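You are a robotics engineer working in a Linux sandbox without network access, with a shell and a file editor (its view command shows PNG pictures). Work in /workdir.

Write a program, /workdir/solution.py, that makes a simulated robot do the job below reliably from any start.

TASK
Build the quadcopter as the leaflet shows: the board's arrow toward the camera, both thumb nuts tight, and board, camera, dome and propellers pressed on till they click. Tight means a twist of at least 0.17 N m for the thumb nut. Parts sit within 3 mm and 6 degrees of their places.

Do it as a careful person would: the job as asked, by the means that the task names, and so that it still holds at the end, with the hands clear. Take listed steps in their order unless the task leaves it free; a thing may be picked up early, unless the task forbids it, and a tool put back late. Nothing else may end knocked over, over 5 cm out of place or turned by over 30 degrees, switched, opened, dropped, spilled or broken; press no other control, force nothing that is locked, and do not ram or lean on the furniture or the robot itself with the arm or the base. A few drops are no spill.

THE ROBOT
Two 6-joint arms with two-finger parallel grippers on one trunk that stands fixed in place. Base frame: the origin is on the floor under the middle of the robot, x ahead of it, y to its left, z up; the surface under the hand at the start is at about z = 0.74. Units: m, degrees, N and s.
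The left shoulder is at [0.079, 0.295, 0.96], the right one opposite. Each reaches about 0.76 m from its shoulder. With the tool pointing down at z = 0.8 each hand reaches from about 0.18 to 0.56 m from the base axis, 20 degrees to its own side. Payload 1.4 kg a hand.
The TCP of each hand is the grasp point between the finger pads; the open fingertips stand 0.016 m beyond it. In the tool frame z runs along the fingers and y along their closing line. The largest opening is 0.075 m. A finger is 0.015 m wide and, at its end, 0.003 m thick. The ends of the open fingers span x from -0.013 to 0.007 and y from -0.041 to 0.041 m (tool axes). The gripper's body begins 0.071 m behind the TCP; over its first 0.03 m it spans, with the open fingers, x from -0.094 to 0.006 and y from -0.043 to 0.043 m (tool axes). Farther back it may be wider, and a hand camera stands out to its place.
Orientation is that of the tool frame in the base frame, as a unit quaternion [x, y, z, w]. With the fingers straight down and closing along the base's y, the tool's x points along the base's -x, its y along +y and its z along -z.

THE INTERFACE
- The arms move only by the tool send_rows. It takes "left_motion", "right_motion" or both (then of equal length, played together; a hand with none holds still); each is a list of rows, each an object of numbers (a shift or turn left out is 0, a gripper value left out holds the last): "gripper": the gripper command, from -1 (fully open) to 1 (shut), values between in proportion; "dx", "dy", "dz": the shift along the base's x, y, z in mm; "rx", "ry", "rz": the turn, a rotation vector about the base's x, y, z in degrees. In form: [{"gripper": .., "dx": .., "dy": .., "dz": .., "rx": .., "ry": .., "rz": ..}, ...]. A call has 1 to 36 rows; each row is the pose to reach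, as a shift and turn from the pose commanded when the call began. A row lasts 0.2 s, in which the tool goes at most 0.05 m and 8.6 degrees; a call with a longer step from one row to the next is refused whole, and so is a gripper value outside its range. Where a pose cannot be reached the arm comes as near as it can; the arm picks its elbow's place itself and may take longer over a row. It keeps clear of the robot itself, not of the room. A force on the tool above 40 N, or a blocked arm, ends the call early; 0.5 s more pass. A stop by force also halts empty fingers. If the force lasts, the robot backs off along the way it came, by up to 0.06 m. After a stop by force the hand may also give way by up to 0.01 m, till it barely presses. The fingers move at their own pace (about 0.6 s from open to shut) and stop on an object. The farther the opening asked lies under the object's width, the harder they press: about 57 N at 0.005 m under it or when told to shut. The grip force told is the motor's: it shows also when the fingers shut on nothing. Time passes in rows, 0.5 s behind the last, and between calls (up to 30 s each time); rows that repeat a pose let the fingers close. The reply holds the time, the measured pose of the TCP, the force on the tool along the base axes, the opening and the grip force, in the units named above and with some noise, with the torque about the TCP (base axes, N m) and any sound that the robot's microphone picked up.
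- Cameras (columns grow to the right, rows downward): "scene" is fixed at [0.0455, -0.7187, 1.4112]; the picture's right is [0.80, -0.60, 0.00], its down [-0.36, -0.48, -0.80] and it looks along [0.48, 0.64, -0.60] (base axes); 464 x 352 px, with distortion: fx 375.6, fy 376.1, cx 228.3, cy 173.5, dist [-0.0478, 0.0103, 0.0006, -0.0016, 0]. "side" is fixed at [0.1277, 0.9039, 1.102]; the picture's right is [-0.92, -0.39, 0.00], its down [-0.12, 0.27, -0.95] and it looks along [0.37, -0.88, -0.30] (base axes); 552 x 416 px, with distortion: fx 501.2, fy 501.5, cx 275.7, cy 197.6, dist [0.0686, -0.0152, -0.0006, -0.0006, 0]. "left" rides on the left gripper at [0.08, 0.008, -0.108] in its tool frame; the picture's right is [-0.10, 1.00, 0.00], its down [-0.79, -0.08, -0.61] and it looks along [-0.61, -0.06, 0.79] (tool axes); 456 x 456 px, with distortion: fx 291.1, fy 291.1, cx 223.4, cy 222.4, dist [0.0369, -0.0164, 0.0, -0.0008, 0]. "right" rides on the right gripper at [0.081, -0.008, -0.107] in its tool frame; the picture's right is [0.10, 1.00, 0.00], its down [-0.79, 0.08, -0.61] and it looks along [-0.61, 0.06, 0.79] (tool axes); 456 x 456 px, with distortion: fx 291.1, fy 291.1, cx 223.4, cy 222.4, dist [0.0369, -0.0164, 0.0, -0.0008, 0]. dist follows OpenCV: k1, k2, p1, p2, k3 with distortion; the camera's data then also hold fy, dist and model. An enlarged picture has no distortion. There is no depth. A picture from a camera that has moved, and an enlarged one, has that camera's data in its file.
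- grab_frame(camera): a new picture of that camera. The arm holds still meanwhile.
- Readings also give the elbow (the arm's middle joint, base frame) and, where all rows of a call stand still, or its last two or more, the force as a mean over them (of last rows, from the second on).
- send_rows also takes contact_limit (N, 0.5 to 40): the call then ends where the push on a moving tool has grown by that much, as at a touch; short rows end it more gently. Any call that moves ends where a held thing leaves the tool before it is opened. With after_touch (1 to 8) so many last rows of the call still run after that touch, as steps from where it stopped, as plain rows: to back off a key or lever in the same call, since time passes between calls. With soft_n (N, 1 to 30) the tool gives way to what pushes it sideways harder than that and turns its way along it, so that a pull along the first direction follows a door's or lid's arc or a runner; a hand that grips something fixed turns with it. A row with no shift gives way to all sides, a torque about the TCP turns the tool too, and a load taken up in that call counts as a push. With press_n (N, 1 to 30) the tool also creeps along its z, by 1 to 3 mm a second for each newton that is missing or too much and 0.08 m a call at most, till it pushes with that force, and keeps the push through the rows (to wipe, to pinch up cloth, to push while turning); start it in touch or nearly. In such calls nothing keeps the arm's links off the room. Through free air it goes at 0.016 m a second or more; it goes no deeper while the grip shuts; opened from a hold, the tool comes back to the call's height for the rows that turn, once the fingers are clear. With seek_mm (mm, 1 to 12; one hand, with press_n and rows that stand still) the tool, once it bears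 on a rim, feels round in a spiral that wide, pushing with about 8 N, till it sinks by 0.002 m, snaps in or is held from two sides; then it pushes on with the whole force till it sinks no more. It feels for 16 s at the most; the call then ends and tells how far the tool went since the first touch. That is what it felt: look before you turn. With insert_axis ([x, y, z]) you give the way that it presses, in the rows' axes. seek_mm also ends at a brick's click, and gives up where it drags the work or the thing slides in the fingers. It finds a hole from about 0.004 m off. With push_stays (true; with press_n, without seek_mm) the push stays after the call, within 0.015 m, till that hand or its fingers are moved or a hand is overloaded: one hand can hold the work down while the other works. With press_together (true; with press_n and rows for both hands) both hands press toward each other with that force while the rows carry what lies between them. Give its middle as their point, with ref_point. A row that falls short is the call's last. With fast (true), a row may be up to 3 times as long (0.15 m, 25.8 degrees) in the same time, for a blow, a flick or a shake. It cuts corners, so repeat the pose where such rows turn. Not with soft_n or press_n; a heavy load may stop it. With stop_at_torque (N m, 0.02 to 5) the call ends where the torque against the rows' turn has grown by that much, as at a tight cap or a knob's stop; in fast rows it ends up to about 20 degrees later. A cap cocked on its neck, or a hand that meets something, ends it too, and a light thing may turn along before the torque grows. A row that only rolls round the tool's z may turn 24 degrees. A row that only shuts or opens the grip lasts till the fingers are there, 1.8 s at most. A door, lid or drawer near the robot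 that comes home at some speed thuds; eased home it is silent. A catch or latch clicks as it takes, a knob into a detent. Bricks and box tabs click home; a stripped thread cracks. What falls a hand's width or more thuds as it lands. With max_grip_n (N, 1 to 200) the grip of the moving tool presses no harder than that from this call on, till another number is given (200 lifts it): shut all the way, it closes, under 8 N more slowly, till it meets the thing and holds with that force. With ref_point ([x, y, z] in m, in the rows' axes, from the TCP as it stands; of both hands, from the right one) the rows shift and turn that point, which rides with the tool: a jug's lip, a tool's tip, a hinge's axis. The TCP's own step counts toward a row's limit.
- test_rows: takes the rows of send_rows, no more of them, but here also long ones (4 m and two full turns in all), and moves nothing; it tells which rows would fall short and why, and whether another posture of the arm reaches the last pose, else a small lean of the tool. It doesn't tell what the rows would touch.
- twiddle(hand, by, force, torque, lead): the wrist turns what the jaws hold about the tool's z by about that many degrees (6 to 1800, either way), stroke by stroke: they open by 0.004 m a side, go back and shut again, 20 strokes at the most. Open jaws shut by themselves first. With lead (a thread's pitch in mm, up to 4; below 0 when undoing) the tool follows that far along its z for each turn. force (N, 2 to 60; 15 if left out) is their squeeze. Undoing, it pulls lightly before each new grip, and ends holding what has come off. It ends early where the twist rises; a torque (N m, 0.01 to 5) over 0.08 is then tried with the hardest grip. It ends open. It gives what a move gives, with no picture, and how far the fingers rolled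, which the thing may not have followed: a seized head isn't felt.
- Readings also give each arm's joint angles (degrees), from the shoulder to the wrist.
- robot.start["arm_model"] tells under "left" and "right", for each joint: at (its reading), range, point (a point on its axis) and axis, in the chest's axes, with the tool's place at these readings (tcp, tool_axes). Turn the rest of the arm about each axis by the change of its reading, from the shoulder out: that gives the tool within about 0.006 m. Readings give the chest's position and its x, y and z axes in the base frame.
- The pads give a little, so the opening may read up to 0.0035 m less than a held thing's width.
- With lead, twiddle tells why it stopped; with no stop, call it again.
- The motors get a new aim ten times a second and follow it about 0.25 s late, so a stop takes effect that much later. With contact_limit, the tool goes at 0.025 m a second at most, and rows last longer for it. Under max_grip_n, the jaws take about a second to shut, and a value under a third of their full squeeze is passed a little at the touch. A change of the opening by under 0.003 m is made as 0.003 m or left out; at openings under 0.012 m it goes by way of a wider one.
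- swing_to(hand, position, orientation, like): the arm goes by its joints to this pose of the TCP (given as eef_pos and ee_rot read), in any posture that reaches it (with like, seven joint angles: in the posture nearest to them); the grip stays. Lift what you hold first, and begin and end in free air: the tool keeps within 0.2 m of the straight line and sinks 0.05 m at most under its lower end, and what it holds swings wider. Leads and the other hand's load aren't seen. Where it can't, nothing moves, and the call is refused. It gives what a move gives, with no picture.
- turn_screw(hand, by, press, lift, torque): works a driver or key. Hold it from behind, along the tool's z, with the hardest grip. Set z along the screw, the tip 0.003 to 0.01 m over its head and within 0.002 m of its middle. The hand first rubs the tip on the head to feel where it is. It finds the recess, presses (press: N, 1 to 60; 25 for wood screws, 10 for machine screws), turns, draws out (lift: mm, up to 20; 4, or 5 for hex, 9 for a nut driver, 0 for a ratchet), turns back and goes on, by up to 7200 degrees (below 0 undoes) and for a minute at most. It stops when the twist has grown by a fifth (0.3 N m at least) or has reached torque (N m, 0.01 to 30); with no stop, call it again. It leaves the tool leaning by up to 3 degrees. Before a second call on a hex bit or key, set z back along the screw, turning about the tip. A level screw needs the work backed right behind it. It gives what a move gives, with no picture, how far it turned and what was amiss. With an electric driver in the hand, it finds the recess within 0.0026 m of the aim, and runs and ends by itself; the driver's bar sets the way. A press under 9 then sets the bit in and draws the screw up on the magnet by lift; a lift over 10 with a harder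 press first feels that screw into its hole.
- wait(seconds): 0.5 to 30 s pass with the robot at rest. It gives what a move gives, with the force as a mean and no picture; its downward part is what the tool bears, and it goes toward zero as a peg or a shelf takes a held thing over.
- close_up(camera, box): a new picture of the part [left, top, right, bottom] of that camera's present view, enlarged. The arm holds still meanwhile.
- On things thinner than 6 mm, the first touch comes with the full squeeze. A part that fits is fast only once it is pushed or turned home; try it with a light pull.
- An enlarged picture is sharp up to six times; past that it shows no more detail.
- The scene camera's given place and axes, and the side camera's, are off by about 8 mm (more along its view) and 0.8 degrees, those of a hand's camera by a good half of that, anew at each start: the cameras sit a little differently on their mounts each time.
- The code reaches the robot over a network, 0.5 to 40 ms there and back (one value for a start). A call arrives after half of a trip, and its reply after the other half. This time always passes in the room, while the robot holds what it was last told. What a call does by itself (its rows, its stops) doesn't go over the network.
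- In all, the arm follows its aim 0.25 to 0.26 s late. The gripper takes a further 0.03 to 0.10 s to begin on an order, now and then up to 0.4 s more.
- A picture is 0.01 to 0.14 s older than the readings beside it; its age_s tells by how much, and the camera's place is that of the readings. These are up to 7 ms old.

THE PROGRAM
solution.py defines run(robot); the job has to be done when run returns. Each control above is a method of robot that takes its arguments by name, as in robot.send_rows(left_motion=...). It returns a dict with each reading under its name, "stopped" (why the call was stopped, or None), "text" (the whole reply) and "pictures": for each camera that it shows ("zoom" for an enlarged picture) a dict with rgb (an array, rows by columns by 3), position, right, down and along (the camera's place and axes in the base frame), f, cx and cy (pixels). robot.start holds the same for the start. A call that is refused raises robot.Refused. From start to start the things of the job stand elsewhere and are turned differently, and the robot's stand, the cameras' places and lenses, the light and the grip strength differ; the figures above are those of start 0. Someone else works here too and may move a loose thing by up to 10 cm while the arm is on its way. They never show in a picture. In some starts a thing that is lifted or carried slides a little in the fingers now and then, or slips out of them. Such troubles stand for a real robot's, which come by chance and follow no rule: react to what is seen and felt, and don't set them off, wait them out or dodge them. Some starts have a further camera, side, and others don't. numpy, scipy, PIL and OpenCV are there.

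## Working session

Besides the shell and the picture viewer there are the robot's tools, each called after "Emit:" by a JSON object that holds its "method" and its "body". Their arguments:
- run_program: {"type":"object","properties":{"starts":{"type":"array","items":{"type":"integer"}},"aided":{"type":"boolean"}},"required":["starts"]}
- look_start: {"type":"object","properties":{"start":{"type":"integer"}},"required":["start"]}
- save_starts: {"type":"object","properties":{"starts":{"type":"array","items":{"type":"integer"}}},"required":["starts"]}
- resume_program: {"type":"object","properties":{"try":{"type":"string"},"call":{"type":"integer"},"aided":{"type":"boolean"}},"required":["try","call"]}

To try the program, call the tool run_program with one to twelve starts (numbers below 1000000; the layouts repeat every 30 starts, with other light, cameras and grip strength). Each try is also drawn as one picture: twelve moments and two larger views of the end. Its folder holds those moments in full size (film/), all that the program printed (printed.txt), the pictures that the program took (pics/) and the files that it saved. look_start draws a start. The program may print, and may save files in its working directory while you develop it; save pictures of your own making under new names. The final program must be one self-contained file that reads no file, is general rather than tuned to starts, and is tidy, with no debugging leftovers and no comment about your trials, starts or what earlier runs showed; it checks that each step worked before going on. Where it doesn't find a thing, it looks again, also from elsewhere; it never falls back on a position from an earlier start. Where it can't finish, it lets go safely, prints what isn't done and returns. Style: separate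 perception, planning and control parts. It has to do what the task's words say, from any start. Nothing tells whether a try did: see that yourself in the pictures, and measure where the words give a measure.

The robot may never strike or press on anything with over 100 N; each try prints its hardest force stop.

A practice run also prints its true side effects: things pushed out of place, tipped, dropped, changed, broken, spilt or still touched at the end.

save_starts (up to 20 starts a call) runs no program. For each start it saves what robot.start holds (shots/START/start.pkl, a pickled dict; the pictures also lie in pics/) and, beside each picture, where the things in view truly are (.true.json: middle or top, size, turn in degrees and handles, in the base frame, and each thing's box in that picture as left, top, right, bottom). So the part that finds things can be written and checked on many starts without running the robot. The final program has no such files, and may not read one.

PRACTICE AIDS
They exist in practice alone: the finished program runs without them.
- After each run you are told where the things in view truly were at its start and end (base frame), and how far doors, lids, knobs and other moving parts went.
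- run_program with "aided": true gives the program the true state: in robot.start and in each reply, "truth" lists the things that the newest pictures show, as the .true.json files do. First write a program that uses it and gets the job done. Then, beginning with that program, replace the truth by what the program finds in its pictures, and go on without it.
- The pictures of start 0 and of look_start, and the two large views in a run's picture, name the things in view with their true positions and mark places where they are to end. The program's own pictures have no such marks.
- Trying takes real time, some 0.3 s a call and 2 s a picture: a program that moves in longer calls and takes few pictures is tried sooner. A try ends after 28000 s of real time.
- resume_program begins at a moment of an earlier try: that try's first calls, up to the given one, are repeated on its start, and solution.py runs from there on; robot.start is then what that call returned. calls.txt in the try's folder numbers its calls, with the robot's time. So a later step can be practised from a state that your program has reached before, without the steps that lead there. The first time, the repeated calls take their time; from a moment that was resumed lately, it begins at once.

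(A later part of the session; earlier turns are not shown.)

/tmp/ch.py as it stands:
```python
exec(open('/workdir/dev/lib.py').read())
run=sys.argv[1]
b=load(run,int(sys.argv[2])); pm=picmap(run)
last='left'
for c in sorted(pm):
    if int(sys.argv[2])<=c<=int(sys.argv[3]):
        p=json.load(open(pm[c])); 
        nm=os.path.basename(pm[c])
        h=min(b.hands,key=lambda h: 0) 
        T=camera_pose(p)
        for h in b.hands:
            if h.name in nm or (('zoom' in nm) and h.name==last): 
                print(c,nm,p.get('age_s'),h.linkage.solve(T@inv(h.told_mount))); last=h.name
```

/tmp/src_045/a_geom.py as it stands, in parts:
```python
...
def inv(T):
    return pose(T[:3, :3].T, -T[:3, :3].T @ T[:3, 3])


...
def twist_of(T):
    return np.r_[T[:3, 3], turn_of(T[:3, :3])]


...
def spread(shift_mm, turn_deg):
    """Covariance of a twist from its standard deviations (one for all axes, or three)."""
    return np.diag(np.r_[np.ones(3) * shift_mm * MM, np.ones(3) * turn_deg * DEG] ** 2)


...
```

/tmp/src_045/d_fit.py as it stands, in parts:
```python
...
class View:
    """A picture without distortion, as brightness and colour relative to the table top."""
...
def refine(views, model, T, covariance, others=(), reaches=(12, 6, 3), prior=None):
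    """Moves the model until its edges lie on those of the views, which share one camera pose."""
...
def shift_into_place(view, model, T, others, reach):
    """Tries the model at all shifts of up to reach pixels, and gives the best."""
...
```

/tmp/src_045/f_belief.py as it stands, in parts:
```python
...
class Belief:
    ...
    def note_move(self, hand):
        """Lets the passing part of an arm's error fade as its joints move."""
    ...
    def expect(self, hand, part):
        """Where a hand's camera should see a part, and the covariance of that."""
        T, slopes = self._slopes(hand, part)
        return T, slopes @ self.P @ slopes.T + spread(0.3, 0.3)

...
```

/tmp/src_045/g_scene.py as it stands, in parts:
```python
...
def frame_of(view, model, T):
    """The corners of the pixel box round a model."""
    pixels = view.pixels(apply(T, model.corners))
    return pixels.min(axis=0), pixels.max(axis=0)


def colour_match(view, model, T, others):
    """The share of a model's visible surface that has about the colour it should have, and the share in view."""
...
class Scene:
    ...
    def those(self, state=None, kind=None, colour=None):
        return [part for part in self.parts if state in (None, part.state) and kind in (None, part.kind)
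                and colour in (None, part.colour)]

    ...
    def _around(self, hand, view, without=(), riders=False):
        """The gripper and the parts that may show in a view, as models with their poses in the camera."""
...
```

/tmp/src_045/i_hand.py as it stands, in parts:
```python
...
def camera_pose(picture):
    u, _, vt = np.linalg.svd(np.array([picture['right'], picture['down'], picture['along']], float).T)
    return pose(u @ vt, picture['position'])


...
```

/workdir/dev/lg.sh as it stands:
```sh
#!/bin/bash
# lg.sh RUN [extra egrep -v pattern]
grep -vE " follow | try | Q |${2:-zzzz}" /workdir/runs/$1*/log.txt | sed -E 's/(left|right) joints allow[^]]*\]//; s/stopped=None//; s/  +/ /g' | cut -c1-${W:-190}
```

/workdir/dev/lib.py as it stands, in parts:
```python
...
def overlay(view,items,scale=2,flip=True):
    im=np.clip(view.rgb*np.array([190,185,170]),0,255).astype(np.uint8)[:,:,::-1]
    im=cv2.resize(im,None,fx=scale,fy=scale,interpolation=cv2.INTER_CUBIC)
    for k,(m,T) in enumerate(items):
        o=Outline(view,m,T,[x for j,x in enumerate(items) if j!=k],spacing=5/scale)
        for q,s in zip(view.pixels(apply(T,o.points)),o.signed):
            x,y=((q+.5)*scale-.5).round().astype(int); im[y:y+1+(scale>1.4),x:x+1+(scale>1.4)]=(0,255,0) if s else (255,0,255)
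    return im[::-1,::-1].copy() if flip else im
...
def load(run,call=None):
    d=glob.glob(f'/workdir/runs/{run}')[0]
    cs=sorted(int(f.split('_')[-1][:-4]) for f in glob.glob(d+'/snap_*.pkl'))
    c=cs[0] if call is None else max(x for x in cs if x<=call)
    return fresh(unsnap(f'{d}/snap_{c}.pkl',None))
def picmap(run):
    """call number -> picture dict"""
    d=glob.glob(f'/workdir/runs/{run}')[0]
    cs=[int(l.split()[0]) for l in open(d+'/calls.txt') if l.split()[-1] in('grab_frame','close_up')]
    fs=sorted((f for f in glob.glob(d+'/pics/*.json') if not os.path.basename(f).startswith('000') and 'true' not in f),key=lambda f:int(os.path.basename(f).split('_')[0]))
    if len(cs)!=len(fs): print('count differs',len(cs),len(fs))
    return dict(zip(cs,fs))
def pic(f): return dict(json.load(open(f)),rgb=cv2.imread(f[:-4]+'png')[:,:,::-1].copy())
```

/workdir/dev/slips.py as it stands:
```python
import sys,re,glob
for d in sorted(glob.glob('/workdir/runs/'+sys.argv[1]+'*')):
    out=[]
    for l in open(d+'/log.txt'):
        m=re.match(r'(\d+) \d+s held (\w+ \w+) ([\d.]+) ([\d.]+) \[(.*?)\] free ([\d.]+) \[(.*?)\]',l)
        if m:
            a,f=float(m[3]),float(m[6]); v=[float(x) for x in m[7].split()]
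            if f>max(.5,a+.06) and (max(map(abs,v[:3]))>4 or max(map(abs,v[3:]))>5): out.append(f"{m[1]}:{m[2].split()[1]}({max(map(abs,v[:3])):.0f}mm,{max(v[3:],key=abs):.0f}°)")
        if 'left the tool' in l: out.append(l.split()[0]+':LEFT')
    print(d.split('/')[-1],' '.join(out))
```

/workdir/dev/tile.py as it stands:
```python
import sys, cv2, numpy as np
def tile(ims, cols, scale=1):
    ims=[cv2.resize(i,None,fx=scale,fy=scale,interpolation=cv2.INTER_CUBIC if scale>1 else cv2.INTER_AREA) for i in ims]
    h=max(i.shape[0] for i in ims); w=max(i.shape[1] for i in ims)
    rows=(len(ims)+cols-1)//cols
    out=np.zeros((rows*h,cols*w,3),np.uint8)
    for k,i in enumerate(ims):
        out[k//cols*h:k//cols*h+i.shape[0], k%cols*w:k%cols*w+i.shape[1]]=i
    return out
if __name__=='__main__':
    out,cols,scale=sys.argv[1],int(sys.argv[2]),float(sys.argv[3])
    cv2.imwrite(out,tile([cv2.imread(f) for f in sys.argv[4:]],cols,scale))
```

```bash
cd /workdir && python3 dev/tile.py v/a.png 3 0.8 $(ls runs/045_start156/o0{226,228,237}*); cat src/d_fit.py
```

```text
# ======================================================================================
# Perception: fitting models to pictures
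# ======================================================================================


class View:
    """A picture without distortion, as brightness and colour relative to the table top."""

    MARGIN = 25

    def __init__(self, picture, white):
        rgb = picture['rgb']
        self.f, self.centre = float(picture['f']), np.array([picture['cx'], picture['cy']], float)
        self.size = np.array(rgb.shape[1::-1])
        if np.any(picture.get('dist', 0)):
            lens = np.array([[self.f, 0, self.centre[0]], [0, picture['fy'], self.centre[1]], [0, 0, 1]])
            ideal = np.array([[self.f, 0, self.centre[0]], [0, self.f, self.centre[1]], [0, 0, 1]])
            maps = cv2.initUndistortRectifyMap(lens, np.asarray(picture['dist'], float), None, ideal,
                                               tuple(self.size), cv2.CV_32FC1)
            rgb = cv2.remap(rgb, *maps, cv2.INTER_CUBIC, borderMode=cv2.BORDER_REPLICATE)
        self.rgb = rgb.astype(np.float32) / np.asarray(white, np.float32)
        self.features = self.rgb @ TO_FEATURE.T
        self._smooth, self._fields = {}, {}

    def pixels(self, points):
        return points[..., :2] / np.maximum(points[..., 2:], 0.005) * self.f + self.centre

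    def rays(self, pixels):
        return (np.asarray(pixels, float) - self.centre) / self.f

    def holds(self, pixels, margin=0.0):
        return np.all((pixels >= margin) & (pixels <= self.size - 1 - margin), axis=-1)

    def smooth(self, sigma):
        if sigma not in self._smooth:
            self._smooth[sigma] = cv2.GaussianBlur(self.features, (0, 0), sigma)
        return self._smooth[sigma]

    def field(self, shrink):
        """Softly normalised gradients of the shrunk picture (along x, along y, by doubled angle), with a margin."""
        if shrink not in self._fields:
            image = self.smooth(0.3 + 0.7 * shrink)[::shrink, ::shrink]
            gx, gy = (cv2.Sobel(image, cv2.CV_32F, a, 1 - a) / 8 / (image[..., :1] + 0.25) for a in (1, 0))
            xx, yy, xy = (gx * gx).sum(axis=2), (gy * gy).sum(axis=2), (gx * gy).sum(axis=2)
            scale = np.sqrt(xx + yy + 0.02 ** 2)[..., None]
            field = np.dstack([gx / scale, gy / scale, np.dstack([xx - yy, 2 * xy]) / scale ** 2])
            self._fields[shrink] = np.pad(field, ((self.MARGIN,) * 2, (self.MARGIN,) * 2, (0, 0)))
        return self._fields[shrink]


class Outline:
    """Points on the edges of a model that a view should show, with the change of colour expected across each."""

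    def __init__(self, view, model, T, others=(), spacing=5.0, margin=2.0):
        seen = apply(T, model.corners)
        facing = model.normals @ inv(T)[:3, 3] > model.offsets
        a, b = facing[model.edges[:, 2]], facing[model.edges[:, 3]]
        edge = np.nonzero(((a != b) | (a & b & model.crease)) & (seen[model.edges[:, :2], 2].min(axis=1) > 0.02))[0]
        ends = view.pixels(seen[model.edges[edge, :2]])
        spans = np.linalg.norm(ends[:, 1] - ends[:, 0], axis=1)
        total = np.r_[0, np.cumsum(spans)]
        at = np.arange(spacing / 2, total[-1], spacing)
        k = np.searchsorted(total, at) - 1
        share = ((at - total[k]) / spans[k])[:, None]
        along = (ends[k, 1] - ends[k, 0]) / spans[k, None]
        normals, edge = np.c_[-along[:, 1], along[:, 0]], edge[k]
        points = model.corners[model.edges[edge, 0]] * (1 - share) + model.corners[model.edges[edge, 1]] * share
        seen = apply(T, points)
        pixels = view.pixels(seen)
        keep = np.nonzero(view.holds(pixels, margin))[0]
        n, own = len(keep), seen[keep, 2]
        sides = np.vstack([pixels[keep] - 1.2 * normals[keep], pixels[keep] + 1.2 * normals[keep]])
        depth, body, feature, normal = cast_all([(model, T), *others], view.rays(sides))
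        slack = 0.6 * MM + 4 * own / view.f
        near = np.minimum(depth[:n], depth[n:])
        change = feature[n:] - feature[:n]
        contrast = np.linalg.norm(change, axis=1)
        shaped = (np.sum(normal[:n] * normal[n:], axis=1) < 0.88) | (np.abs(depth[:n] - depth[n:]) > 2 * slack)
        shown = ((np.abs(near - own) < slack) & (np.where(depth[:n] < depth[n:], body[:n], body[n:]) == 0)
                 & ((contrast > 0.05) | shaped))
        keep, contrast, change = keep[shown], contrast[shown], change[shown]
        self.points, self.normals, self.edge, self.share = points[keep], normals[keep], edge[keep], share[keep]
        self.signed = contrast > 0.4
        self.change = unit(change) * self.signed[:, None]
        self.weights = np.where(self.signed, 1.0, 0.4)

    def __len__(self):
        return len(self.points)

    def slopes(self, view, T):
        """How far each point moves across its edge (pixels) for a twist of the model in its own frame."""
        seen = apply(T, self.points)
        across = np.c_[self.normals, -np.sum(self.normals * seen[:, :2], axis=1) / seen[:, 2]] * view.f / seen[:, 2:]
        across = across @ T[:3, :3]
        return np.c_[across, np.cross(self.points, across)]

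    def search(self, view, T, reach, most=3):
        """Offsets (pixels) and strengths of the likeliest edges that lie across each point."""
        sigma = 0.8 if reach < 9 else 1.2
        steps = np.arange(-math.ceil(reach) - 2, math.ceil(reach) + 3, dtype=np.float32)
        pixels = view.pixels(apply(T, self.points))
        lines = pixels[:, None] + steps[None, :, None] * self.normals[:, None]
        along = np.c_[self.normals[:, 1], -self.normals[:, 0]][:, None]
        profile = sum(cv2.remap(view.smooth(sigma), (lines + k * along).astype(np.float32), None, cv2.INTER_LINEAR,
                                borderMode=cv2.BORDER_REPLICATE) for k in (-1.5, 0, 1.5)) / 3
        slope = (profile[:, 2:] - profile[:, :-2]) / 2
        rise = np.where(self.signed[:, None], np.einsum('nkc,nc->nk', slope, self.change), np.linalg.norm(slope, axis=2))
        left, middle, right = rise[:, :-2], rise[:, 1:-1], rise[:, 2:]
        strength = np.where((middle > left) & (middle >= right), np.maximum(middle, 0), 0) / (profile[:, 2:-2, 0] + 0.25)
        offsets = steps[2:-2] + 0.5 * (left - right) / np.minimum(left - 2 * middle + right, -1e-9)
        best = np.argsort(-strength, axis=1)[:, :most]
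        strength = np.take_along_axis(strength, best, axis=1)
        half = np.where(self.signed, 0.045, 0.018)[:, None]
        return (np.where(strength > 0, np.take_along_axis(offsets, best, axis=1), 0.0),
                strength ** 2 / (strength ** 2 + half ** 2))

    def correlate(self, view, T, shrink, reach):
        """How well the outline matches the view at each shift of up to reach pixels, in steps of shrink."""
        r, field = min(math.ceil(reach / shrink), view.MARGIN - 1), view.field(shrink)
        spots = np.rint(view.pixels(apply(T, self.points)) / shrink).astype(int) + view.MARGIN - r
        nx, ny = self.normals[:, :1], self.normals[:, 1:]
        plain = (self.weights * ~self.signed)[:, None]
        wanted = np.c_[self.change * nx, self.change * ny, (nx * nx - ny * ny) * plain, 2 * nx * ny * plain]
        scores = sum(field[row:row + 2 * r + 1, column:column + 2 * r + 1] @ values
                     for (column, row), values in zip(spots, wanted.astype(np.float32)))
        return scores / self.weights.sum()


class Fit:
    """A model's pose in the camera, the share of its edges that were found there, and their number.

    What the picture alone says is kept as the curvature (information) and the slope (pull) of its log-likelihood.
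    """

    def __init__(self, T, score=0.0, count=0.0, information=np.zeros((6, 6)), pull=np.zeros(6)):
        self.T, self.score, self.count, self.information, self.pull = T, score, count, information, pull


def refine(views, model, T, covariance, others=(), reaches=(12, 6, 3), prior=None):
    """Moves the model until its edges lie on those of the views, which share one camera pose."""
    prior, stiffness = T if prior is None else prior, np.linalg.inv(covariance)
    fit = Fit(T)
    for reach in reaches:
        found = []
        for view in views:
            outline = Outline(view, model, T, others, spacing=6.0 if reach > 4 else 4.0)
            if len(outline):
                found.append((outline.slopes(view, T), *outline.search(view, T, reach), outline.weights))
        if not found:
            return Fit(T)
        slopes, offsets, strengths, weights = (np.concatenate(column) for column in zip(*found))
        away, step = twist_of(inv(prior) @ T), np.zeros(6)
        trust = min(0.5, 60 / weights.sum())
        for sigma in np.geomspace(0.6 * reach, max(0.7, 0.12 * reach), 9):
            misses = offsets - (slopes @ step)[:, None]
            likely = strengths * np.exp(-0.5 * (misses / sigma) ** 2)
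            belief = likely / (likely.sum(axis=1, keepdims=True) + 0.15) * weights[:, None] * trust / min(sigma, 2) ** 2
            normal = (slopes * belief.sum(axis=1, keepdims=True)).T @ slopes + stiffness
            step = np.linalg.solve(normal, slopes.T @ (belief * offsets).sum(axis=1) - stiffness @ away)
        T = T @ twist(step)
        misses = offsets - (slopes @ step)[:, None]
        matched = (strengths * np.exp(-0.5 * (misses / 1.5) ** 2)).max(axis=1)
        fit = Fit(T, float(weights @ matched / weights.sum()), float(weights.sum()), normal - stiffness,
                  stiffness @ (away + step))
    return fit


def shift_into_place(view, model, T, others, reach):
    """Tries the model at all shifts of up to reach pixels, and gives the best."""
    shrink = int(np.clip(round(reach / 20), 1, 4))
    outline = Outline(view, model, T, others, spacing=2.0 + 1.5 * shrink)
    if len(outline) < 8:
        return Fit(T)
    scores = outline.correlate(view, T, shrink, reach)
    row, column = np.unravel_index(np.argmax(scores), scores.shape)
    middle = apply(T, outline.points).mean(axis=0)
    goal = view.pixels(middle) + (np.array([column, row]) - len(scores) // 2) * shrink
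    swing = turn(np.cross(unit(middle), unit(np.r_[view.rays(goal), 1])))
    return Fit(pose(swing) @ T, float(scores[row, column]), float(outline.weights.sum()))
```

View /workdir/v/a.png

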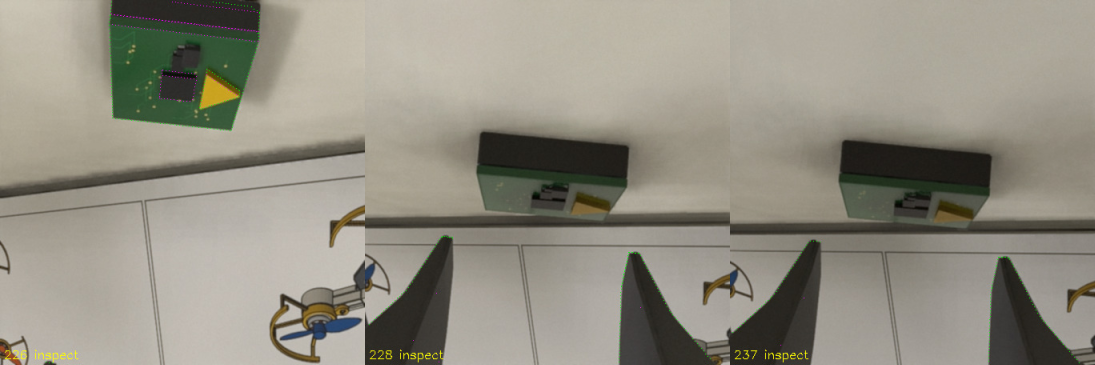

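```bash
cd /workdir && export OMP_NUM_THREADS=1 OPENBLAS_NUM_THREADS=1 && cat > /tmp/b1.py <<'E'
exec(open('/workdir/dev/lib.py').read())
run='045_start156'; pm=picmap(run); ims=[]
for snap,c in ((232,237),(241,246)):
    b=load(run,snap); h=b.hands[1]; p=pic(pm[c]); v=View(p,h.white); h.read=camera_pose(p)@inv(h.told_mount); h.opening=.048
    b.scene.belief.note_move(h)
    part=b.scene.those(None,'board')[0]; T,cov=b.scene.belief.expect(h,part); others=b.scene._around(h,v,[part])
    st=shift_into_place(v,part.model,T,others,40).T
    f=refine([v],part.model,st,spread(3,3),others,(12,8,5,3))
    print(f.score,f.count,twist_of(inv(T)@f.T)/U,colour_match(v,part.model,f.T,others))
    im=overlay(v,[(part.model,f.T)],3); lo,hi=frame_of(v,part.model,f.T); cc=(v.size-(lo+hi)/2)*3
    x,y=cc.astype(int); ims.append(im[max(y-220,0):y+220,x-330:x+330])
cv2.imwrite('v/a.png',np.hstack(ims))
E
python3 /tmp/b1.py;  W=170 dev/lg.sh 045_start203 "zzzz" | awk '$1>=385 && $1<=410' | head -50
```

```text
0.4809233441072096 256.4 [ 3.97 -1.68 -1.2  -0.08 -0.12  0.24] (0.6391752577319587, 1.0)
0.46983489623948244 258.40000000000003 [ 2.84 -1.52  0.15 -0.59  0.14  0.12] (0.6357388316151202, 1.0)
387 390s rows right 3 {} stops so far=1, the hardest at 40 N F [-6.1, 2.2, 1.7] M [0.0, 0.03, -0.05] w 0.00
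387 390s take error [-1.22 2.43 0.23 -0.58 -0.26 0.13]
388 391s rows right 1 {} stops so far=1, the hardest at 40 N F [-10.4, 2.4, 3.1] M [-0.1, -0.05, -0.01] w 0.00
388 391s take error [-1.18 2. 0.32 -0.82 -0.18 0.25]
389 392s rows right 1 {} stops so far=1, the hardest at 40 N F [12.4, -3.7, -3.4] M [0.0, 0.15, 0.06] w 0.00
389 392s take error [ 1.19 2.61 -0.79 -0.92 -0.19 0.09]
390 392s rows right 1 {} stops so far=1, the hardest at 40 N F [-2.3, 0.1, 0.5] M [-0.01, -0.06, -0.03] w 0.00
390 392s take error [-1.09 1.55 0.07 -0.76 -0.27 0.23]
391 393s rows right 1 {} stops so far=1, the hardest at 40 N F [-2.7, 0.8, 1.5] M [-0.02, -0.01, -0.05] w 0.00
392 396s rows right 9 {} stops so far=1, the hardest at 40 N F [6.7, -1.5, -0.5] M [-0.02, 0.09, -0.06] w 0.00
393 396s rows right 1 {} stops so far=1, the hardest at 40 N F [2.8, -0.9, -3.1] M [0.01, -0.05, -0.03] w 0.00
394 397s rows right 3 {} stops so far=1, the hardest at 40 N F [-7.6, 1.0, 0.1] M [-0.02, -0.14, 0.01] w 0.00
395 401s rows right 14 {} stops so far=1, the hardest at 40 N F [4.7, -1.2, 0.6] M [0.0, -0.07, -0.04] w 0.08
397 401s confirm yellow guard 0.83 813.20 (1.00 1.00) 2.32
397 401s RAKED yellow guard loose [ 70.31 -44.95] -156.77 [ 67.88 -44.3 ] -154.41 [ 68.03 -43.37] -145.50
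397 401s SNAP 397
397 401s MOVE white arm left 1.47 tilt 8.00 [39.03 25.48] [48.35 6.1 ] 46.09 seat
398 404s rows right 9 {} stops so far=1, the hardest at 40 N F [-3.3, 0.0, -1.1] M [0.11, -0.11, 0.09] w 0.08
399 407s rows left 13 {} stops so far=1, the hardest at 40 N F [-5.2, 0.8, 0.2] M [-0.03, 0.02, 0.03] w 0.04
402 408s rows left 1 {} stops so far=1, the hardest at 40 N F [0.2, -0.1, 1.1] M [0.0, 0.05, -0.04] w 0.04
404 410s rows left 3 {} stops so far=1, the hardest at 40 N F [-0.6, 0.7, 1.9] M [-0.02, 0.07, -0.05] w 0.04
404 410s take error [-0.5 0.03 0.26 -0.12 0.08 -0.02]
405 411s rows left 1 {} stops so far=1, the hardest at 40 N F [-1.7, 0.8, 1.2] M [-0.01, -0.06, -0.01] w 0.03
405 411s gripped white arm 26.50 27.90
406 412s rows left 3 {} stopped=stopped in row 3 (left hand): the held thing left the tool; the commanded pose is now the measured one stops so far=1, the hardest at 40 N
406 412s SETBACK the left hand was stopped
408 415s rows left 10 {} stops so far=1, the hardest at 40 N F [-0.1, -0.2, -1.4] M [-0.03, -0.06, -0.01] w 0.07
410 418s rows left 6 {} stops so far=1, the hardest at 40 N F [4.2, 0.8, 0.3] M [0.02, -0.05, 0.05] w 0.07
```

View /workdir/v/a.png

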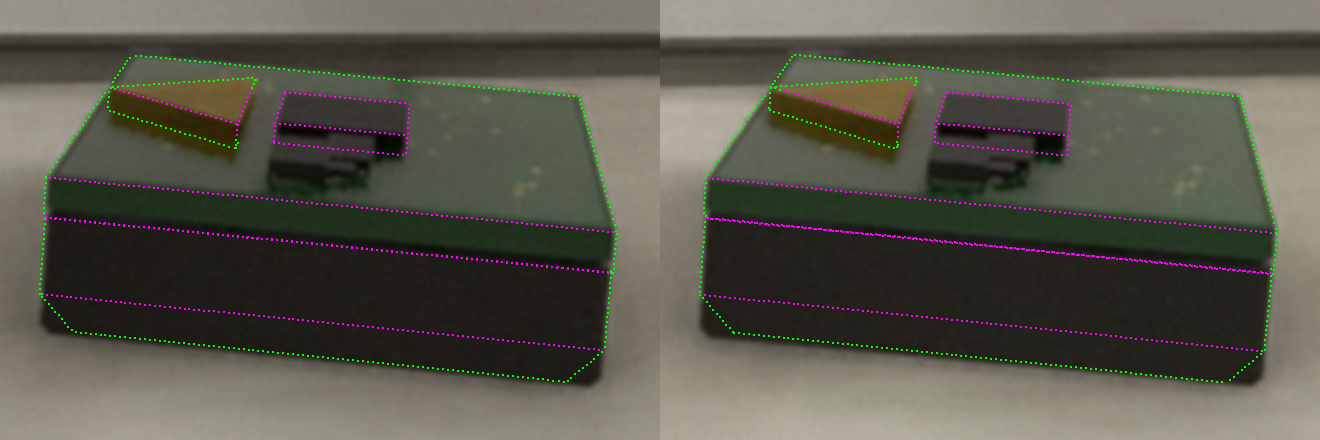

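```bash
cd /workdir && W=200 dev/lg.sh 045_start203 "zzzz" | sed 's/stops so far=1, the hardest at 40 N//' | awk '($1>=228 && $1<=237) || ($1>=300 && $1<=340)' | grep -v " held " | head -70; grep -m1 -n "stops so far" runs/045_start203/log.txt | cut -c1-400
```

```text
228 210s HOVER red camera [ 0.65 0.29 10.18 0.41 -0.39 -0.04] [-0.37 0.51]
229 212s rows left 3 {} F [3.0, -2.7, -0.2] M [0.08, 0.04, -0.01] w 0.02
229 212s TAP 0.15 [ 0.17 -0. 1.67 0.1 -0.2 0.02]
230 212s SEEN red camera [-0.03 -0.07 1.19 -0.05 -0.23 -0.17]
231 215s rows right 11 {} F [-0.9, -1.2, 0.9] M [-0.05, 0.04, 0.07] w 0.00
233 215s moved? 0.72 [ 5.72 -10.06 -4.16 -1.29 -1.02 -0.56]
233 215s moved? 0.66 [ -2.02 -24.12 -3.73 -0.2 -0.16 -2.84]
233 215s moved? 0.39 [-0.7 -0.45 0.01 -0.01 -0.01 -4.35]
233 215s moved? 0.74 [-16.76 20.48 -8.16 1.39 1.2 0.35]
233 215s moved? 0.85 [11.84 18.56 -1.21 0.12 -0.08 -8.96]
234 217s rows right 4 {} F [-0.6, -1.4, -1.6] M [0.06, -0.05, 0.04] w 0.00
235 217s moved? 0.75 [-4.49 16.21 4.95 1.25 0.65 0.8 ]
235 217s moved? 0.41 [-17.68 -10.83 0.86 -0.19 0.13 -0.29]
235 217s LOST green board
235 217s moved? 0.63 [ 4.68 50.13 5.59 0.29 0.08 9.22]
235 217s LOST red arm
235 217s moved? 0.68 [14.62 23.89 1.76 0.18 -0.08 -1.14]
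235 217s moved? 0.17 [-7.73 11.34 -0.58 0.05 0.06 10.23]
235 217s LOST blue prop
235 217s moved? 0.35 [-18.23 -14.01 0.41 -0.04 -0.07 -16.86]
235 217s LOST orange prop
235 217s moved? 0.74 [ 27.16 -33.17 7.78 -1.55 -1.24 -1.59]
300 285s rows left 2 {}  F [8.8, -6.6, 0.0] M [0.04, -0.02, 0.01] w 0.04
302 290s rows left 16 {}  F [2.5, 1.2, 0.7] M [0.01, 0.04, 0.04] w 0.07
303 294s rows right 20 {}  F [-0.1, -0.3, 1.9] M [-0.05, 0.1, 0.03] w 0.00
307 296s rows right 3 {}  F [-9.6, -5.1, 2.3] M [-0.01, 0.06, -0.01] w 0.00
310 298s rows right 2 {}  F [-10.4, -4.6, 3.6] M [0.04, 0.07, -0.05] w 0.00
310 298s take error [ 1.11 -4.21 -1.27 0.39 -0.3 0.2 ]
311 299s rows right 1 {}  F [-0.9, -0.4, 0.2] M [-0.03, 0.02, 0.03] w 0.00
311 299s take error [-0.8 -0.92 -0.29 0.4 -0.42 -0.02]
312 299s rows right 1 {}  F [-5.8, -3.0, 1.8] M [0.04, -0.04, 0.05] w 0.00
313 303s rows right 14 {}  F [2.8, 1.4, -1.5] M [0.02, 0.0, -0.03] w 0.00
314 303s rows right 1 {}  F [-7.2, -2.9, 1.1] M [0.04, -0.11, 0.01] w 0.00
315 304s rows right 2 {}  F [-3.4, -0.5, -0.9] M [0.04, -0.12, -0.07] w 0.00
316 308s rows right 14 {}  F [8.4, 4.1, 0.4] M [-0.01, 0.01, 0.03] w 0.08
318 308s confirm teal battery 0.91 228.00 (0.76 1.00) 0.40
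318 308s RAKED teal battery loose [66.36 -4. ] 39.07 [64.19 -4.88] 28.93 [60.84 -6.4 ] 39.58
318 308s SNAP 318
318 308s MOVE teal battery right 11.26 tilt 58.00 [64.19 -4.88] [61.72 -6.6 ] 54.50 aside
319 313s rows right 6 {}  F [10.3, 4.3, -1.4] M [-0.09, 0.06, -0.01] w 0.00
322 313s SETBACK the teal battery is not where it was
323 315s rows right 1 {}  F [-1.8, -0.3, 0.9] M [-0.01, 0.02, 0.04] w 0.01
323 315s MOVE teal battery right 11.29 tilt 58.00 [64.2 -4.89] [61.74 -6.61] 54.53 aside
324 319s rows right 2 {}  F [-5.0, -1.7, 1.8] M [0.03, 0.02, -0.04] w 0.00
327 319s SETBACK the teal battery is not where it was
328 321s rows right 1 {}  F [-2.8, -1.3, 0.6] M [0.05, -0.04, 0.01] w 0.01
328 321s MOVE teal battery right 11.31 tilt 58.00 [64.2 -4.89] [62.39 -6.11] 59.32 aside
329 325s rows right 2 {}  F [-0.3, -0.4, 0.3] M [0.01, 0.06, 0.07] w 0.00
332 325s SETBACK the teal battery is not where it was
333 327s rows right 1 {}  F [-2.9, -2.1, 0.4] M [0.0, -0.03, 0.03] w 0.01
333 327s MOVE teal battery right 11.31 tilt 58.00 [64.2 -4.89] [62.39 -6.11] 59.32 aside
334 331s rows right 2 {}  F [-12.0, -6.4, -1.2] M [0.06, -0.07, 0.02] w 0.00
336 331s SETBACK the teal battery is not where it was
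337 332s rows right 1 {}  F [-0.7, -0.6, 0.3] M [0.01, 0.07, -0.05] w 0.01
337 332s MOVE teal battery right 11.31 tilt 52.00 [64.2 -4.89] [61.09 -6.77] 45.76 aside
338 339s rows right 13 {}  F [-7.2, -2.5, 1.5] M [0.05, -0.04, -0.09] w 0.00
800:296 280s rows left 1 {} stopped=stopped in row 1 (left hand): the force on the tool passed its limit at 40 N (the readings are from after the stop); the commanded pose is now the measured one  left joints allow a turn about the tool's z of=[160.0, -80.0] stops so far=1, the hardest at 40 N stopped in row 1 (left hand)=the force on the tool passed its limit at 40 N (the readings are from after 
```

```bash
cd /workdir && W=200 dev/lg.sh 045_start203 "zzzz" | sed 's/stops so far=1, the hardest at 40 N//' | awk '($1>=236 && $1<=244) || ($1>=288 && $1<=299)' | grep -v " held " | head -50; grep " Q " runs/045_start203/log.txt | awk '$1>=230 && $1<=237' | cut -c1-125; grep " follow " runs/045_start203/log.txt | awk '$1>=320 && $1<=327' | grep batt | cut -c1-125; python3 dev/tile.py v/a.png 4 0.65 $(ls runs/045_start203/o0{233,235,321,322}*); python3 /tmp/ch.py 045_start203 230 237
```

```text
238 217s confirm orange prop 0.17 167.20 (0.11 1.00) 21.83
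239 220s rows right 3 {} F [-11.3, -2.7, 2.6] M [0.03, -0.02, 0.03] w 0.00
240 223s rows right 12 {'press_n': 4, 'insert_axis': [0, 0, -1], 'push_stays': True} F [-2.0, -1.7, 4.1] M [0.0, 0.04, -0.01] w 0.00
240 223s HOLD [-5.18 2.52 2.53 -1.63 -0.48 -0.05]
241 226s rows left 12 {'press_n': 15, 'insert_axis': [0, 0, -1], 'push_stays': True} F [-2.5, 1.9, 13.5] M [0.24, 0.08, -0.03] w 0.02
241 226s PRESS 15 False [-2.1, 2.42, 11.13] [ 0.67 -0.13 -1.73 -0.26 -0.71 -0.02]
242 229s rows left 12 {'press_n': 23, 'insert_axis': [0, 0, -1], 'push_stays': True} heard=snap F [-0.2, 0.7, 22.8] M [0.65, -0.25, 0.08] w 0.02
242 229s PRESS 23 True [-4.48, 5.98, 20.79] [ 0.43 -0.07 -4. -0.96 -0.91 0.11]
243 232s rows left 12 {'press_n': 1, 'insert_axis': [0, 0, -1], 'push_stays': True} F [3.2, -1.5, 8.8] M [0.26, -0.01, -0.05] w 0.02
244 234s rows right 12 {'press_n': 1, 'insert_axis': [0, 0, -1], 'push_stays': True} F [-0.2, -1.0, 5.7] M [0.03, -0.1, 0.05] w 0.00
288 268s rows left 1 {} F [3.0, -2.3, -1.3] M [0.03, -0.03, -0.03] w 0.04
289 269s rows left 1 {} F [3.3, -3.1, 0.0] M [0.03, 0.04, 0.07] w 0.04
290 269s HOVER green board [ 0.86 1.5 9.64 0.02 -0.28 -0.06] [0.44 1.47]
291 270s rows left 3 {} F [-5.5, 5.8, 1.4] M [-0.04, -0.06, -0.02] w 0.04
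291 270s TAP -0.33 [ 0.78 -0.36 2.37 -0.19 -0.11 -0.17]
292 270s SEEN green board [-0.17 -0. 2.71 -0.27 -0.27 -0.25]
293 274s rows left 12 {'press_n': 15, 'insert_axis': [0, 0, -1], 'push_stays': True} F [2.1, -0.7, 13.3] M [0.31, 0.06, -0.06] w 0.04
293 274s PRESS 15 False [0.51, -0.34, 10.68] [ 0.98 0.28 -2.27 -0.19 -0.58 -0.24]
294 276s rows left 12 {'press_n': 23, 'insert_axis': [0, 0, -1], 'push_stays': True} heard=snap F [-5.5, 3.6, 21.8] M [0.54, -0.05, 0.01] w 0.04
294 276s PRESS 23 True [-3.76, 3.53, 19.34] [ 1.42 -0.58 -5.52 -0.77 -0.66 -0.23]
295 279s rows left 12 {'press_n': 1, 'insert_axis': [0, 0, -1], 'push_stays': True} F [1.5, 0.6, 9.4] M [0.36, 0.25, -0.06] w 0.04
296 280s rows left 1 {} stopped=stopped in row 1 (left hand): the force on the tool passed its limit at 40 N (the readings are from after the stop); the commanded pose is now the measured one stops so
297 281s rows left 2 {}  F [-3.8, 3.3, -1.3] M [-0.05, -0.04, 0.01] w 0.04
299 281s misfit green board 0.75 157.80 [-0.07 -0.45 0.9 -0.56 0.36 -0.27]
299 281s SNAP 299
299 281s MOVE teal battery right 14.54 tilt 58.00 [66.35 -4.01] [60.84 -6.4 ] 39.58 aside
231 215s Q right True True False 7.913 70.674 32.429 84.479 -49.261 -6.267 7.985 70.436 33.661 84.658 -49.114 -5.884 1.000 1.
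234 217s Q right True True False 13.892 69.688 52.929 58.286 -48.737 3.076 13.787 69.804 54.228 58.154 -49.069 3.073 1.000 1.
230 259_zoom.json 0.031 [-44.11  51.46  77.3   46.74   1.72 -41.76]
232 261_right.json 0.044 [  8.02  70.85  32.58  84.63 -49.15  -5.99]
233 262_right.json 0.055 [  8.08  70.75  32.69  84.27 -49.15  -5.96]
235 265_right.json 0.041 [ 13.85  69.86  54.65  58.32 -49.04   3.17]
236 266_zoom.json 0.035 [ 13.84  69.9   53.8   58.3  -49.07   3.16]
237 267_zoom.json 0.047 [ 13.86  70.05  52.92  58.27 -49.05   3.19]ls: cannot access 'runs/045_start203/o0235*': No such file or directory
```

View /workdir/v/a.png

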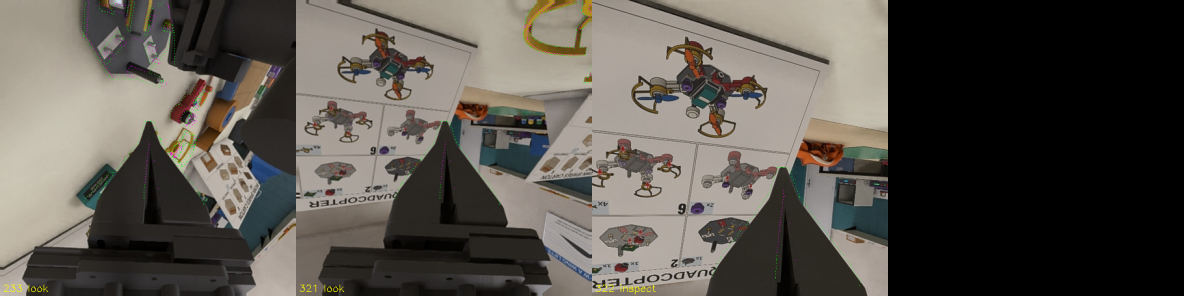

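```bash
cd /workdir && W=150 dev/lg.sh 045_start153 "zzzz" | awk '$1>=615 && $1<=760' | grep -E "MOVE|SEEN|SETBACK|moved|LOST|misfit|gripped" | head -32; echo; W=150 dev/lg.sh 045_start162 "zzzz" | awk '$1>=1082 && $1<=1100' | head -24; echo;  W=150 dev/lg.sh 045_start180 "zzzz" | awk '$1>=765 && $1<=782' | grep -v rows | head -14; python3 dev/slips.py 044 | cut -c1-200;  python3 dev/slips.py 045 | cut -c1-200
```

```text
617 612s moved? 0.58 [-0.04 -0.39 -0.16 0.76 -0.39 0.68]
617 612s SEEN purple nut [ 0.78 1.99 12.82 -0.09 -0.15 -0.54]
621 615s moved? 0.57 [-0.1 -0.45 0.02 0.62 -0.42 0.16]
624 617s moved? 0.57 [ 0.61 -0.46 0.16 0.63 -0.47 0.06]
624 617s SEEN purple nut [-0.39 -0.02 12.46 0.25 -0.49 -0.28]
628 619s moved? 0.58 [-0.79 0.49 0.13 0.64 -0.35 0.15]
631 621s moved? 0.59 [ 0.88 -0.58 0.13 0.62 -0.4 0.06]
631 621s SEEN purple nut [-0.63 0.78 12.82 -0.16 -0.13 0.31]
635 623s moved? 0.57 [-0.41 0.37 0.17 0.58 -0.39 0.06]
638 625s moved? 0.59 [ 0.39 -0.31 0.15 0.61 -0.31 0.04]
638 625s SEEN purple nut [ 0.09 2.36 12.96 0.33 -0.25 -0.1 ]
642 628s moved? 0.57 [ 0.34 -0.34 0.06 0.5 -0.45 -0.05]
645 630s moved? 0.59 [-0.2 0.21 0.01 0.57 -0.38 0.06]
645 630s SEEN purple nut [ 0.94 0.31 11.52 0.36 -0.24 -0.13]
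649 632s moved? 0.59 [-1.01 0.9 0.1 0.54 -0.36 0.24]
651 634s moved? 0.59 [-0.51 0.18 0.01 0.47 -0.27 0.14]
651 634s SEEN purple nut [ 1.7 2.56 13.02 0.72 -0.55 -0.02]
655 636s moved? 0.56 [-0.23 0.9 0.29 0.48 -0.48 -0.02]
658 638s moved? 0.57 [ 0.06 -0.18 0.02 0.56 -0.44 0.15]
658 638s SEEN purple nut [-0.92 -1.61 12.7 -0.14 0.04 -0.44]
662 640s moved? 0.57 [ 0.36 -0.13 0.11 0.53 -0.54 0. ]
664 642s moved? 0.59 [ 0.59 -0.75 -0.05 0.42 -0.34 -0.17]
664 642s SEEN purple nut [ 0.7 0.18 11.47 0.53 -0.06 0.4 ]
668 644s moved? 0.59 [-0.84 1.12 0.08 0.5 -0.34 0.18]
671 646s moved? 0.59 [-0.11 0.44 -0.05 0.47 -0.29 0.17]
671 646s SEEN purple nut [ 0.58 2.26 12.79 0.66 -0.37 -0.48]
675 649s moved? 0.57 [ 1. -0.69 0.15 0.4 -0.52 -0.13]
678 651s moved? 0.58 [ 0.83 -0.58 0.29 0.53 -0.41 -0.08]
678 651s SEEN purple nut [ 0.25 0.63 12.51 0.24 -0.27 0.27]
682 653s moved? 0.58 [-0.07 0.03 -0.02 0.47 -0.39 0.02]
685 655s moved? 0.58 [-0.07 0.16 -0.03 0.58 -0.32 0.13]
685 655s SEEN purple nut [ 1.07 0.78 11.52 0.33 -0.31 0.98]

1082 1194s rows left 11 {} F [4.0, -0.5, 0.1] M [-0.02, 0.06, 0.04] w 0.05
1085 1195s rows left 2 {} F [-3.4, -1.3, 2.3] M [0.12, 0.0, 0.08] w 0.05
1087 1197s rows left 2 {} F [0.1, -0.1, 2.7] M [0.02, 0.07, 0.02] w 0.05
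1087 1197s take error [-0.05 -0.12 0.4 -0.1 -0.3 -0.12]
1088 1198s rows left 1 {} F [-0.3, -0.1, 1.1] M [-0.02, -0.05, 0.05] w 0.04
1088 1198s gripped teal battery 36.40 36.70
1089 1199s rows left 3 {} F [-0.4, 0.8, -2.9] M [0.02, -0.03, -0.01] w 0.04
1090 1199s held teal battery 0.85 265.00 [-0.49 0.11 0.5 -0.07 1.18 0.5 ] free 0.85 [-0.57 0.18 0.6 -0.04 1.37 0.47]
1091 1202s rows left 7 {} stopped=stopped in row 5 (left hand): the held thing left the tool; the commanded pose is now the measured one stopped in ro
1091 1202s SETBACK the left hand was stopped on its way
1093 1204s rows left 4 {} F [5.8, -2.0, 0.2] M [0.04, 0.03, 0.07] w 0.07
1095 1204s confirm teal battery 0.81 265.00 (0.99 1.00) 0.49
1095 1204s SNAP 1095
1095 1204s MOVE teal battery left 3.36 tilt 16.00 [40.27 21.13] [36.1 4.52] 83.99 seat
1096 1206s rows left 6 {} F [5.4, -2.4, -0.6] M [0.04, 0.03, 0.07] w 0.05
1099 1208s rows left 2 {} F [-1.9, -1.0, 1.8] M [0.03, 0.06, 0.01] w 0.05

765 858s misfit yellow guard 0.86 687.40 [ 0.26 -0.04 -0.02 -0.23 -0.49 0.35]
765 858s SNAP 765
765 858s MOVE yellow guard left 8.11 tilt 10.00 [58.36 41.08] [44.7 8.08] 43.81 seat
773 870s take error [ 1.08 -0.74 -0.37 -0.21 -0.09 0.1 ]
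774 872s gripped yellow guard 36.90 39.20
776 873s held yellow guard 0.82 580.40 [-1.37 0.74 0.38 -0.07 -0.03 0.67] free 0.82 [-1.42 0.75 0.49 -0.16 0.13 0.62]
779 877s held yellow guard 0.83 585.40 [-1.35 0.74 0.31 -0.12 -0.09 0.74] free 0.83 [-1.44 0.75 0.45 -0.06 0.02 0.73]
779 877s SETBACK there is no room for the yellow guard
779 877s MOVE yellow guard left 0.36 tilt 9.97 [44.61 8.21] [39. 24.] 0.00 aside
782 880s held yellow guard 0.83 592.00 [-1.35 0.73 0.32 -0.05 -0.04 0.77] free 0.83 [-1.43 0.74 0.46 -0.06 0.09 0.73]
044_start136 969:LEFT
044_start137 287:LEFT
044_start141 86:LEFT 187:LEFT
044_start150 890:LEFT 1027:LEFT
044_start151 
044_start152 
044_start154 817:guard(4mm,-1°)
044_start155 
044_start157 
044_start160 
044_start173 
044_start176 
045_start153 
045_start156 137:hub(6mm,7°)
045_start158 
045_start159 
045_start161 363:plate(6mm,0°) 1010:LEFT
045_start162 1091:LEFT
045_start163 
045_start167 
045_start172 
045_start180 
045_start187 391:LEFT 506:LEFT
045_start203 406:LEFT
```

```bash
cd /workdir && W=150 dev/lg.sh 045_start153 "zzzz" | awk '$1>=590 && $1<=617' | grep -vE " rows " | cut -c1-140 | head -22; W=150 dev/lg.sh 045_start153 "zzzz" | awk '$1>=706 && $1<=760' | grep -E "MOVE|SEEN|SETBACK|misfit|gripped" | head; python3 dev/tile.py v/a.png 3 0.9 $(ls runs/045_start153/o0{617,631,664}*)
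```

```text
590 593s DOWN 0.60
593 595s SNAP 593
593 595s MOVE purple nut left 0.58 tilt 0.00 [47.17 27.99] [35.89 -4.56] -122.94 seat
599 600s take error [-0.91 0.22 -0.86 -0.03 -0.27 -0.03]
600 601s gripped purple nut 23.20 24.60
602 602s held purple nut 0.86 98.00 [-0.45 0.04 -0.42 0.29 0.61 0.88] free 0.85 [-0.26 -0.07 -0.77 0.18 0.64 2.4 ]
606 607s held purple nut 0.83 98.00 [-0.49 0.02 -0.39 0.18 0.72 2.69] free 0.83 [-0.23 -0.09 -0.82 0.11 0.73 4.24]
607 607s held purple nut 0.83 98.00 [-0.5 0.01 -0.37 0.14 0.72 2.73] free 0.83 [-0.29 -0.11 -0.74 0. 0.8 2.85]
607 607s moved? 0.60 [-0.02 -0.45 0.69 0.08 -0.71 0.89]
611 609s held purple nut 0.75 98.00 [-0.56 0.01 -0.33 0.14 0.75 2.46] free 0.76 [-0.27 0.01 -0.75 0.38 0.68 3.66]
611 609s moved? 0.57 [-0.13 -0.73 0.11 0.49 -0.3 0.44]
614 610s held purple nut 0.74 97.00 [-0.55 0.1 -0.32 0.31 0.64 2.68] free 0.75 [-0.28 0.05 -0.69 0.37 0.51 1.24]
614 610s moved? 0.58 [-0.69 -0.6 -0.02 0.8 -0.4 0.91]
614 610s HOVER purple nut [ 0.38 1.73 18.78 0.05 -0.2 0.1 ] [0. 0.]
615 612s TAP 8.14 [ 0.95 0.75 12.79 0.18 -0.14 0. ]
617 612s held purple nut 0.75 99.00 [-0.54 0.07 -0.27 0.19 0.63 2.57] free 0.77 [-0.24 0.08 -0.63 0.43 0.42 0.98]
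617 612s moved? 0.58 [-0.04 -0.39 -0.16 0.76 -0.39 0.68]
617 612s SEEN purple nut [ 0.78 1.99 12.82 -0.09 -0.15 -0.54]
706 668s SEEN purple nut [ 0.24 2.13 12.56 0.39 -0.43 -0.24]
707 669s SETBACK the purple nut does not go in
708 670s MOVE purple nut left 0.62 tilt 0.30 [35.73 -4.38] [39. 26.] 0.00 aside
717 679s MOVE purple nut left 0.68 tilt 8.00 [39. 25.98] [36.16 -4.71] -61.49 seat
724 684s gripped purple nut 23.90 24.60
737 693s SEEN purple nut [ 0.51 1.16 13.15 0.22 -0.11 -0.17]
743 698s SEEN purple nut [ 0.46 0.09 9.94 0.49 -0.32 0.17]
748 701s SEEN purple nut [ 0.33 -0.77 5.78 0.05 0.16 -0.12]
752 704s misfit purple nut 0.75 110.40 [-0.17 -0.62 6. -0.09 0.52 1.27]
```

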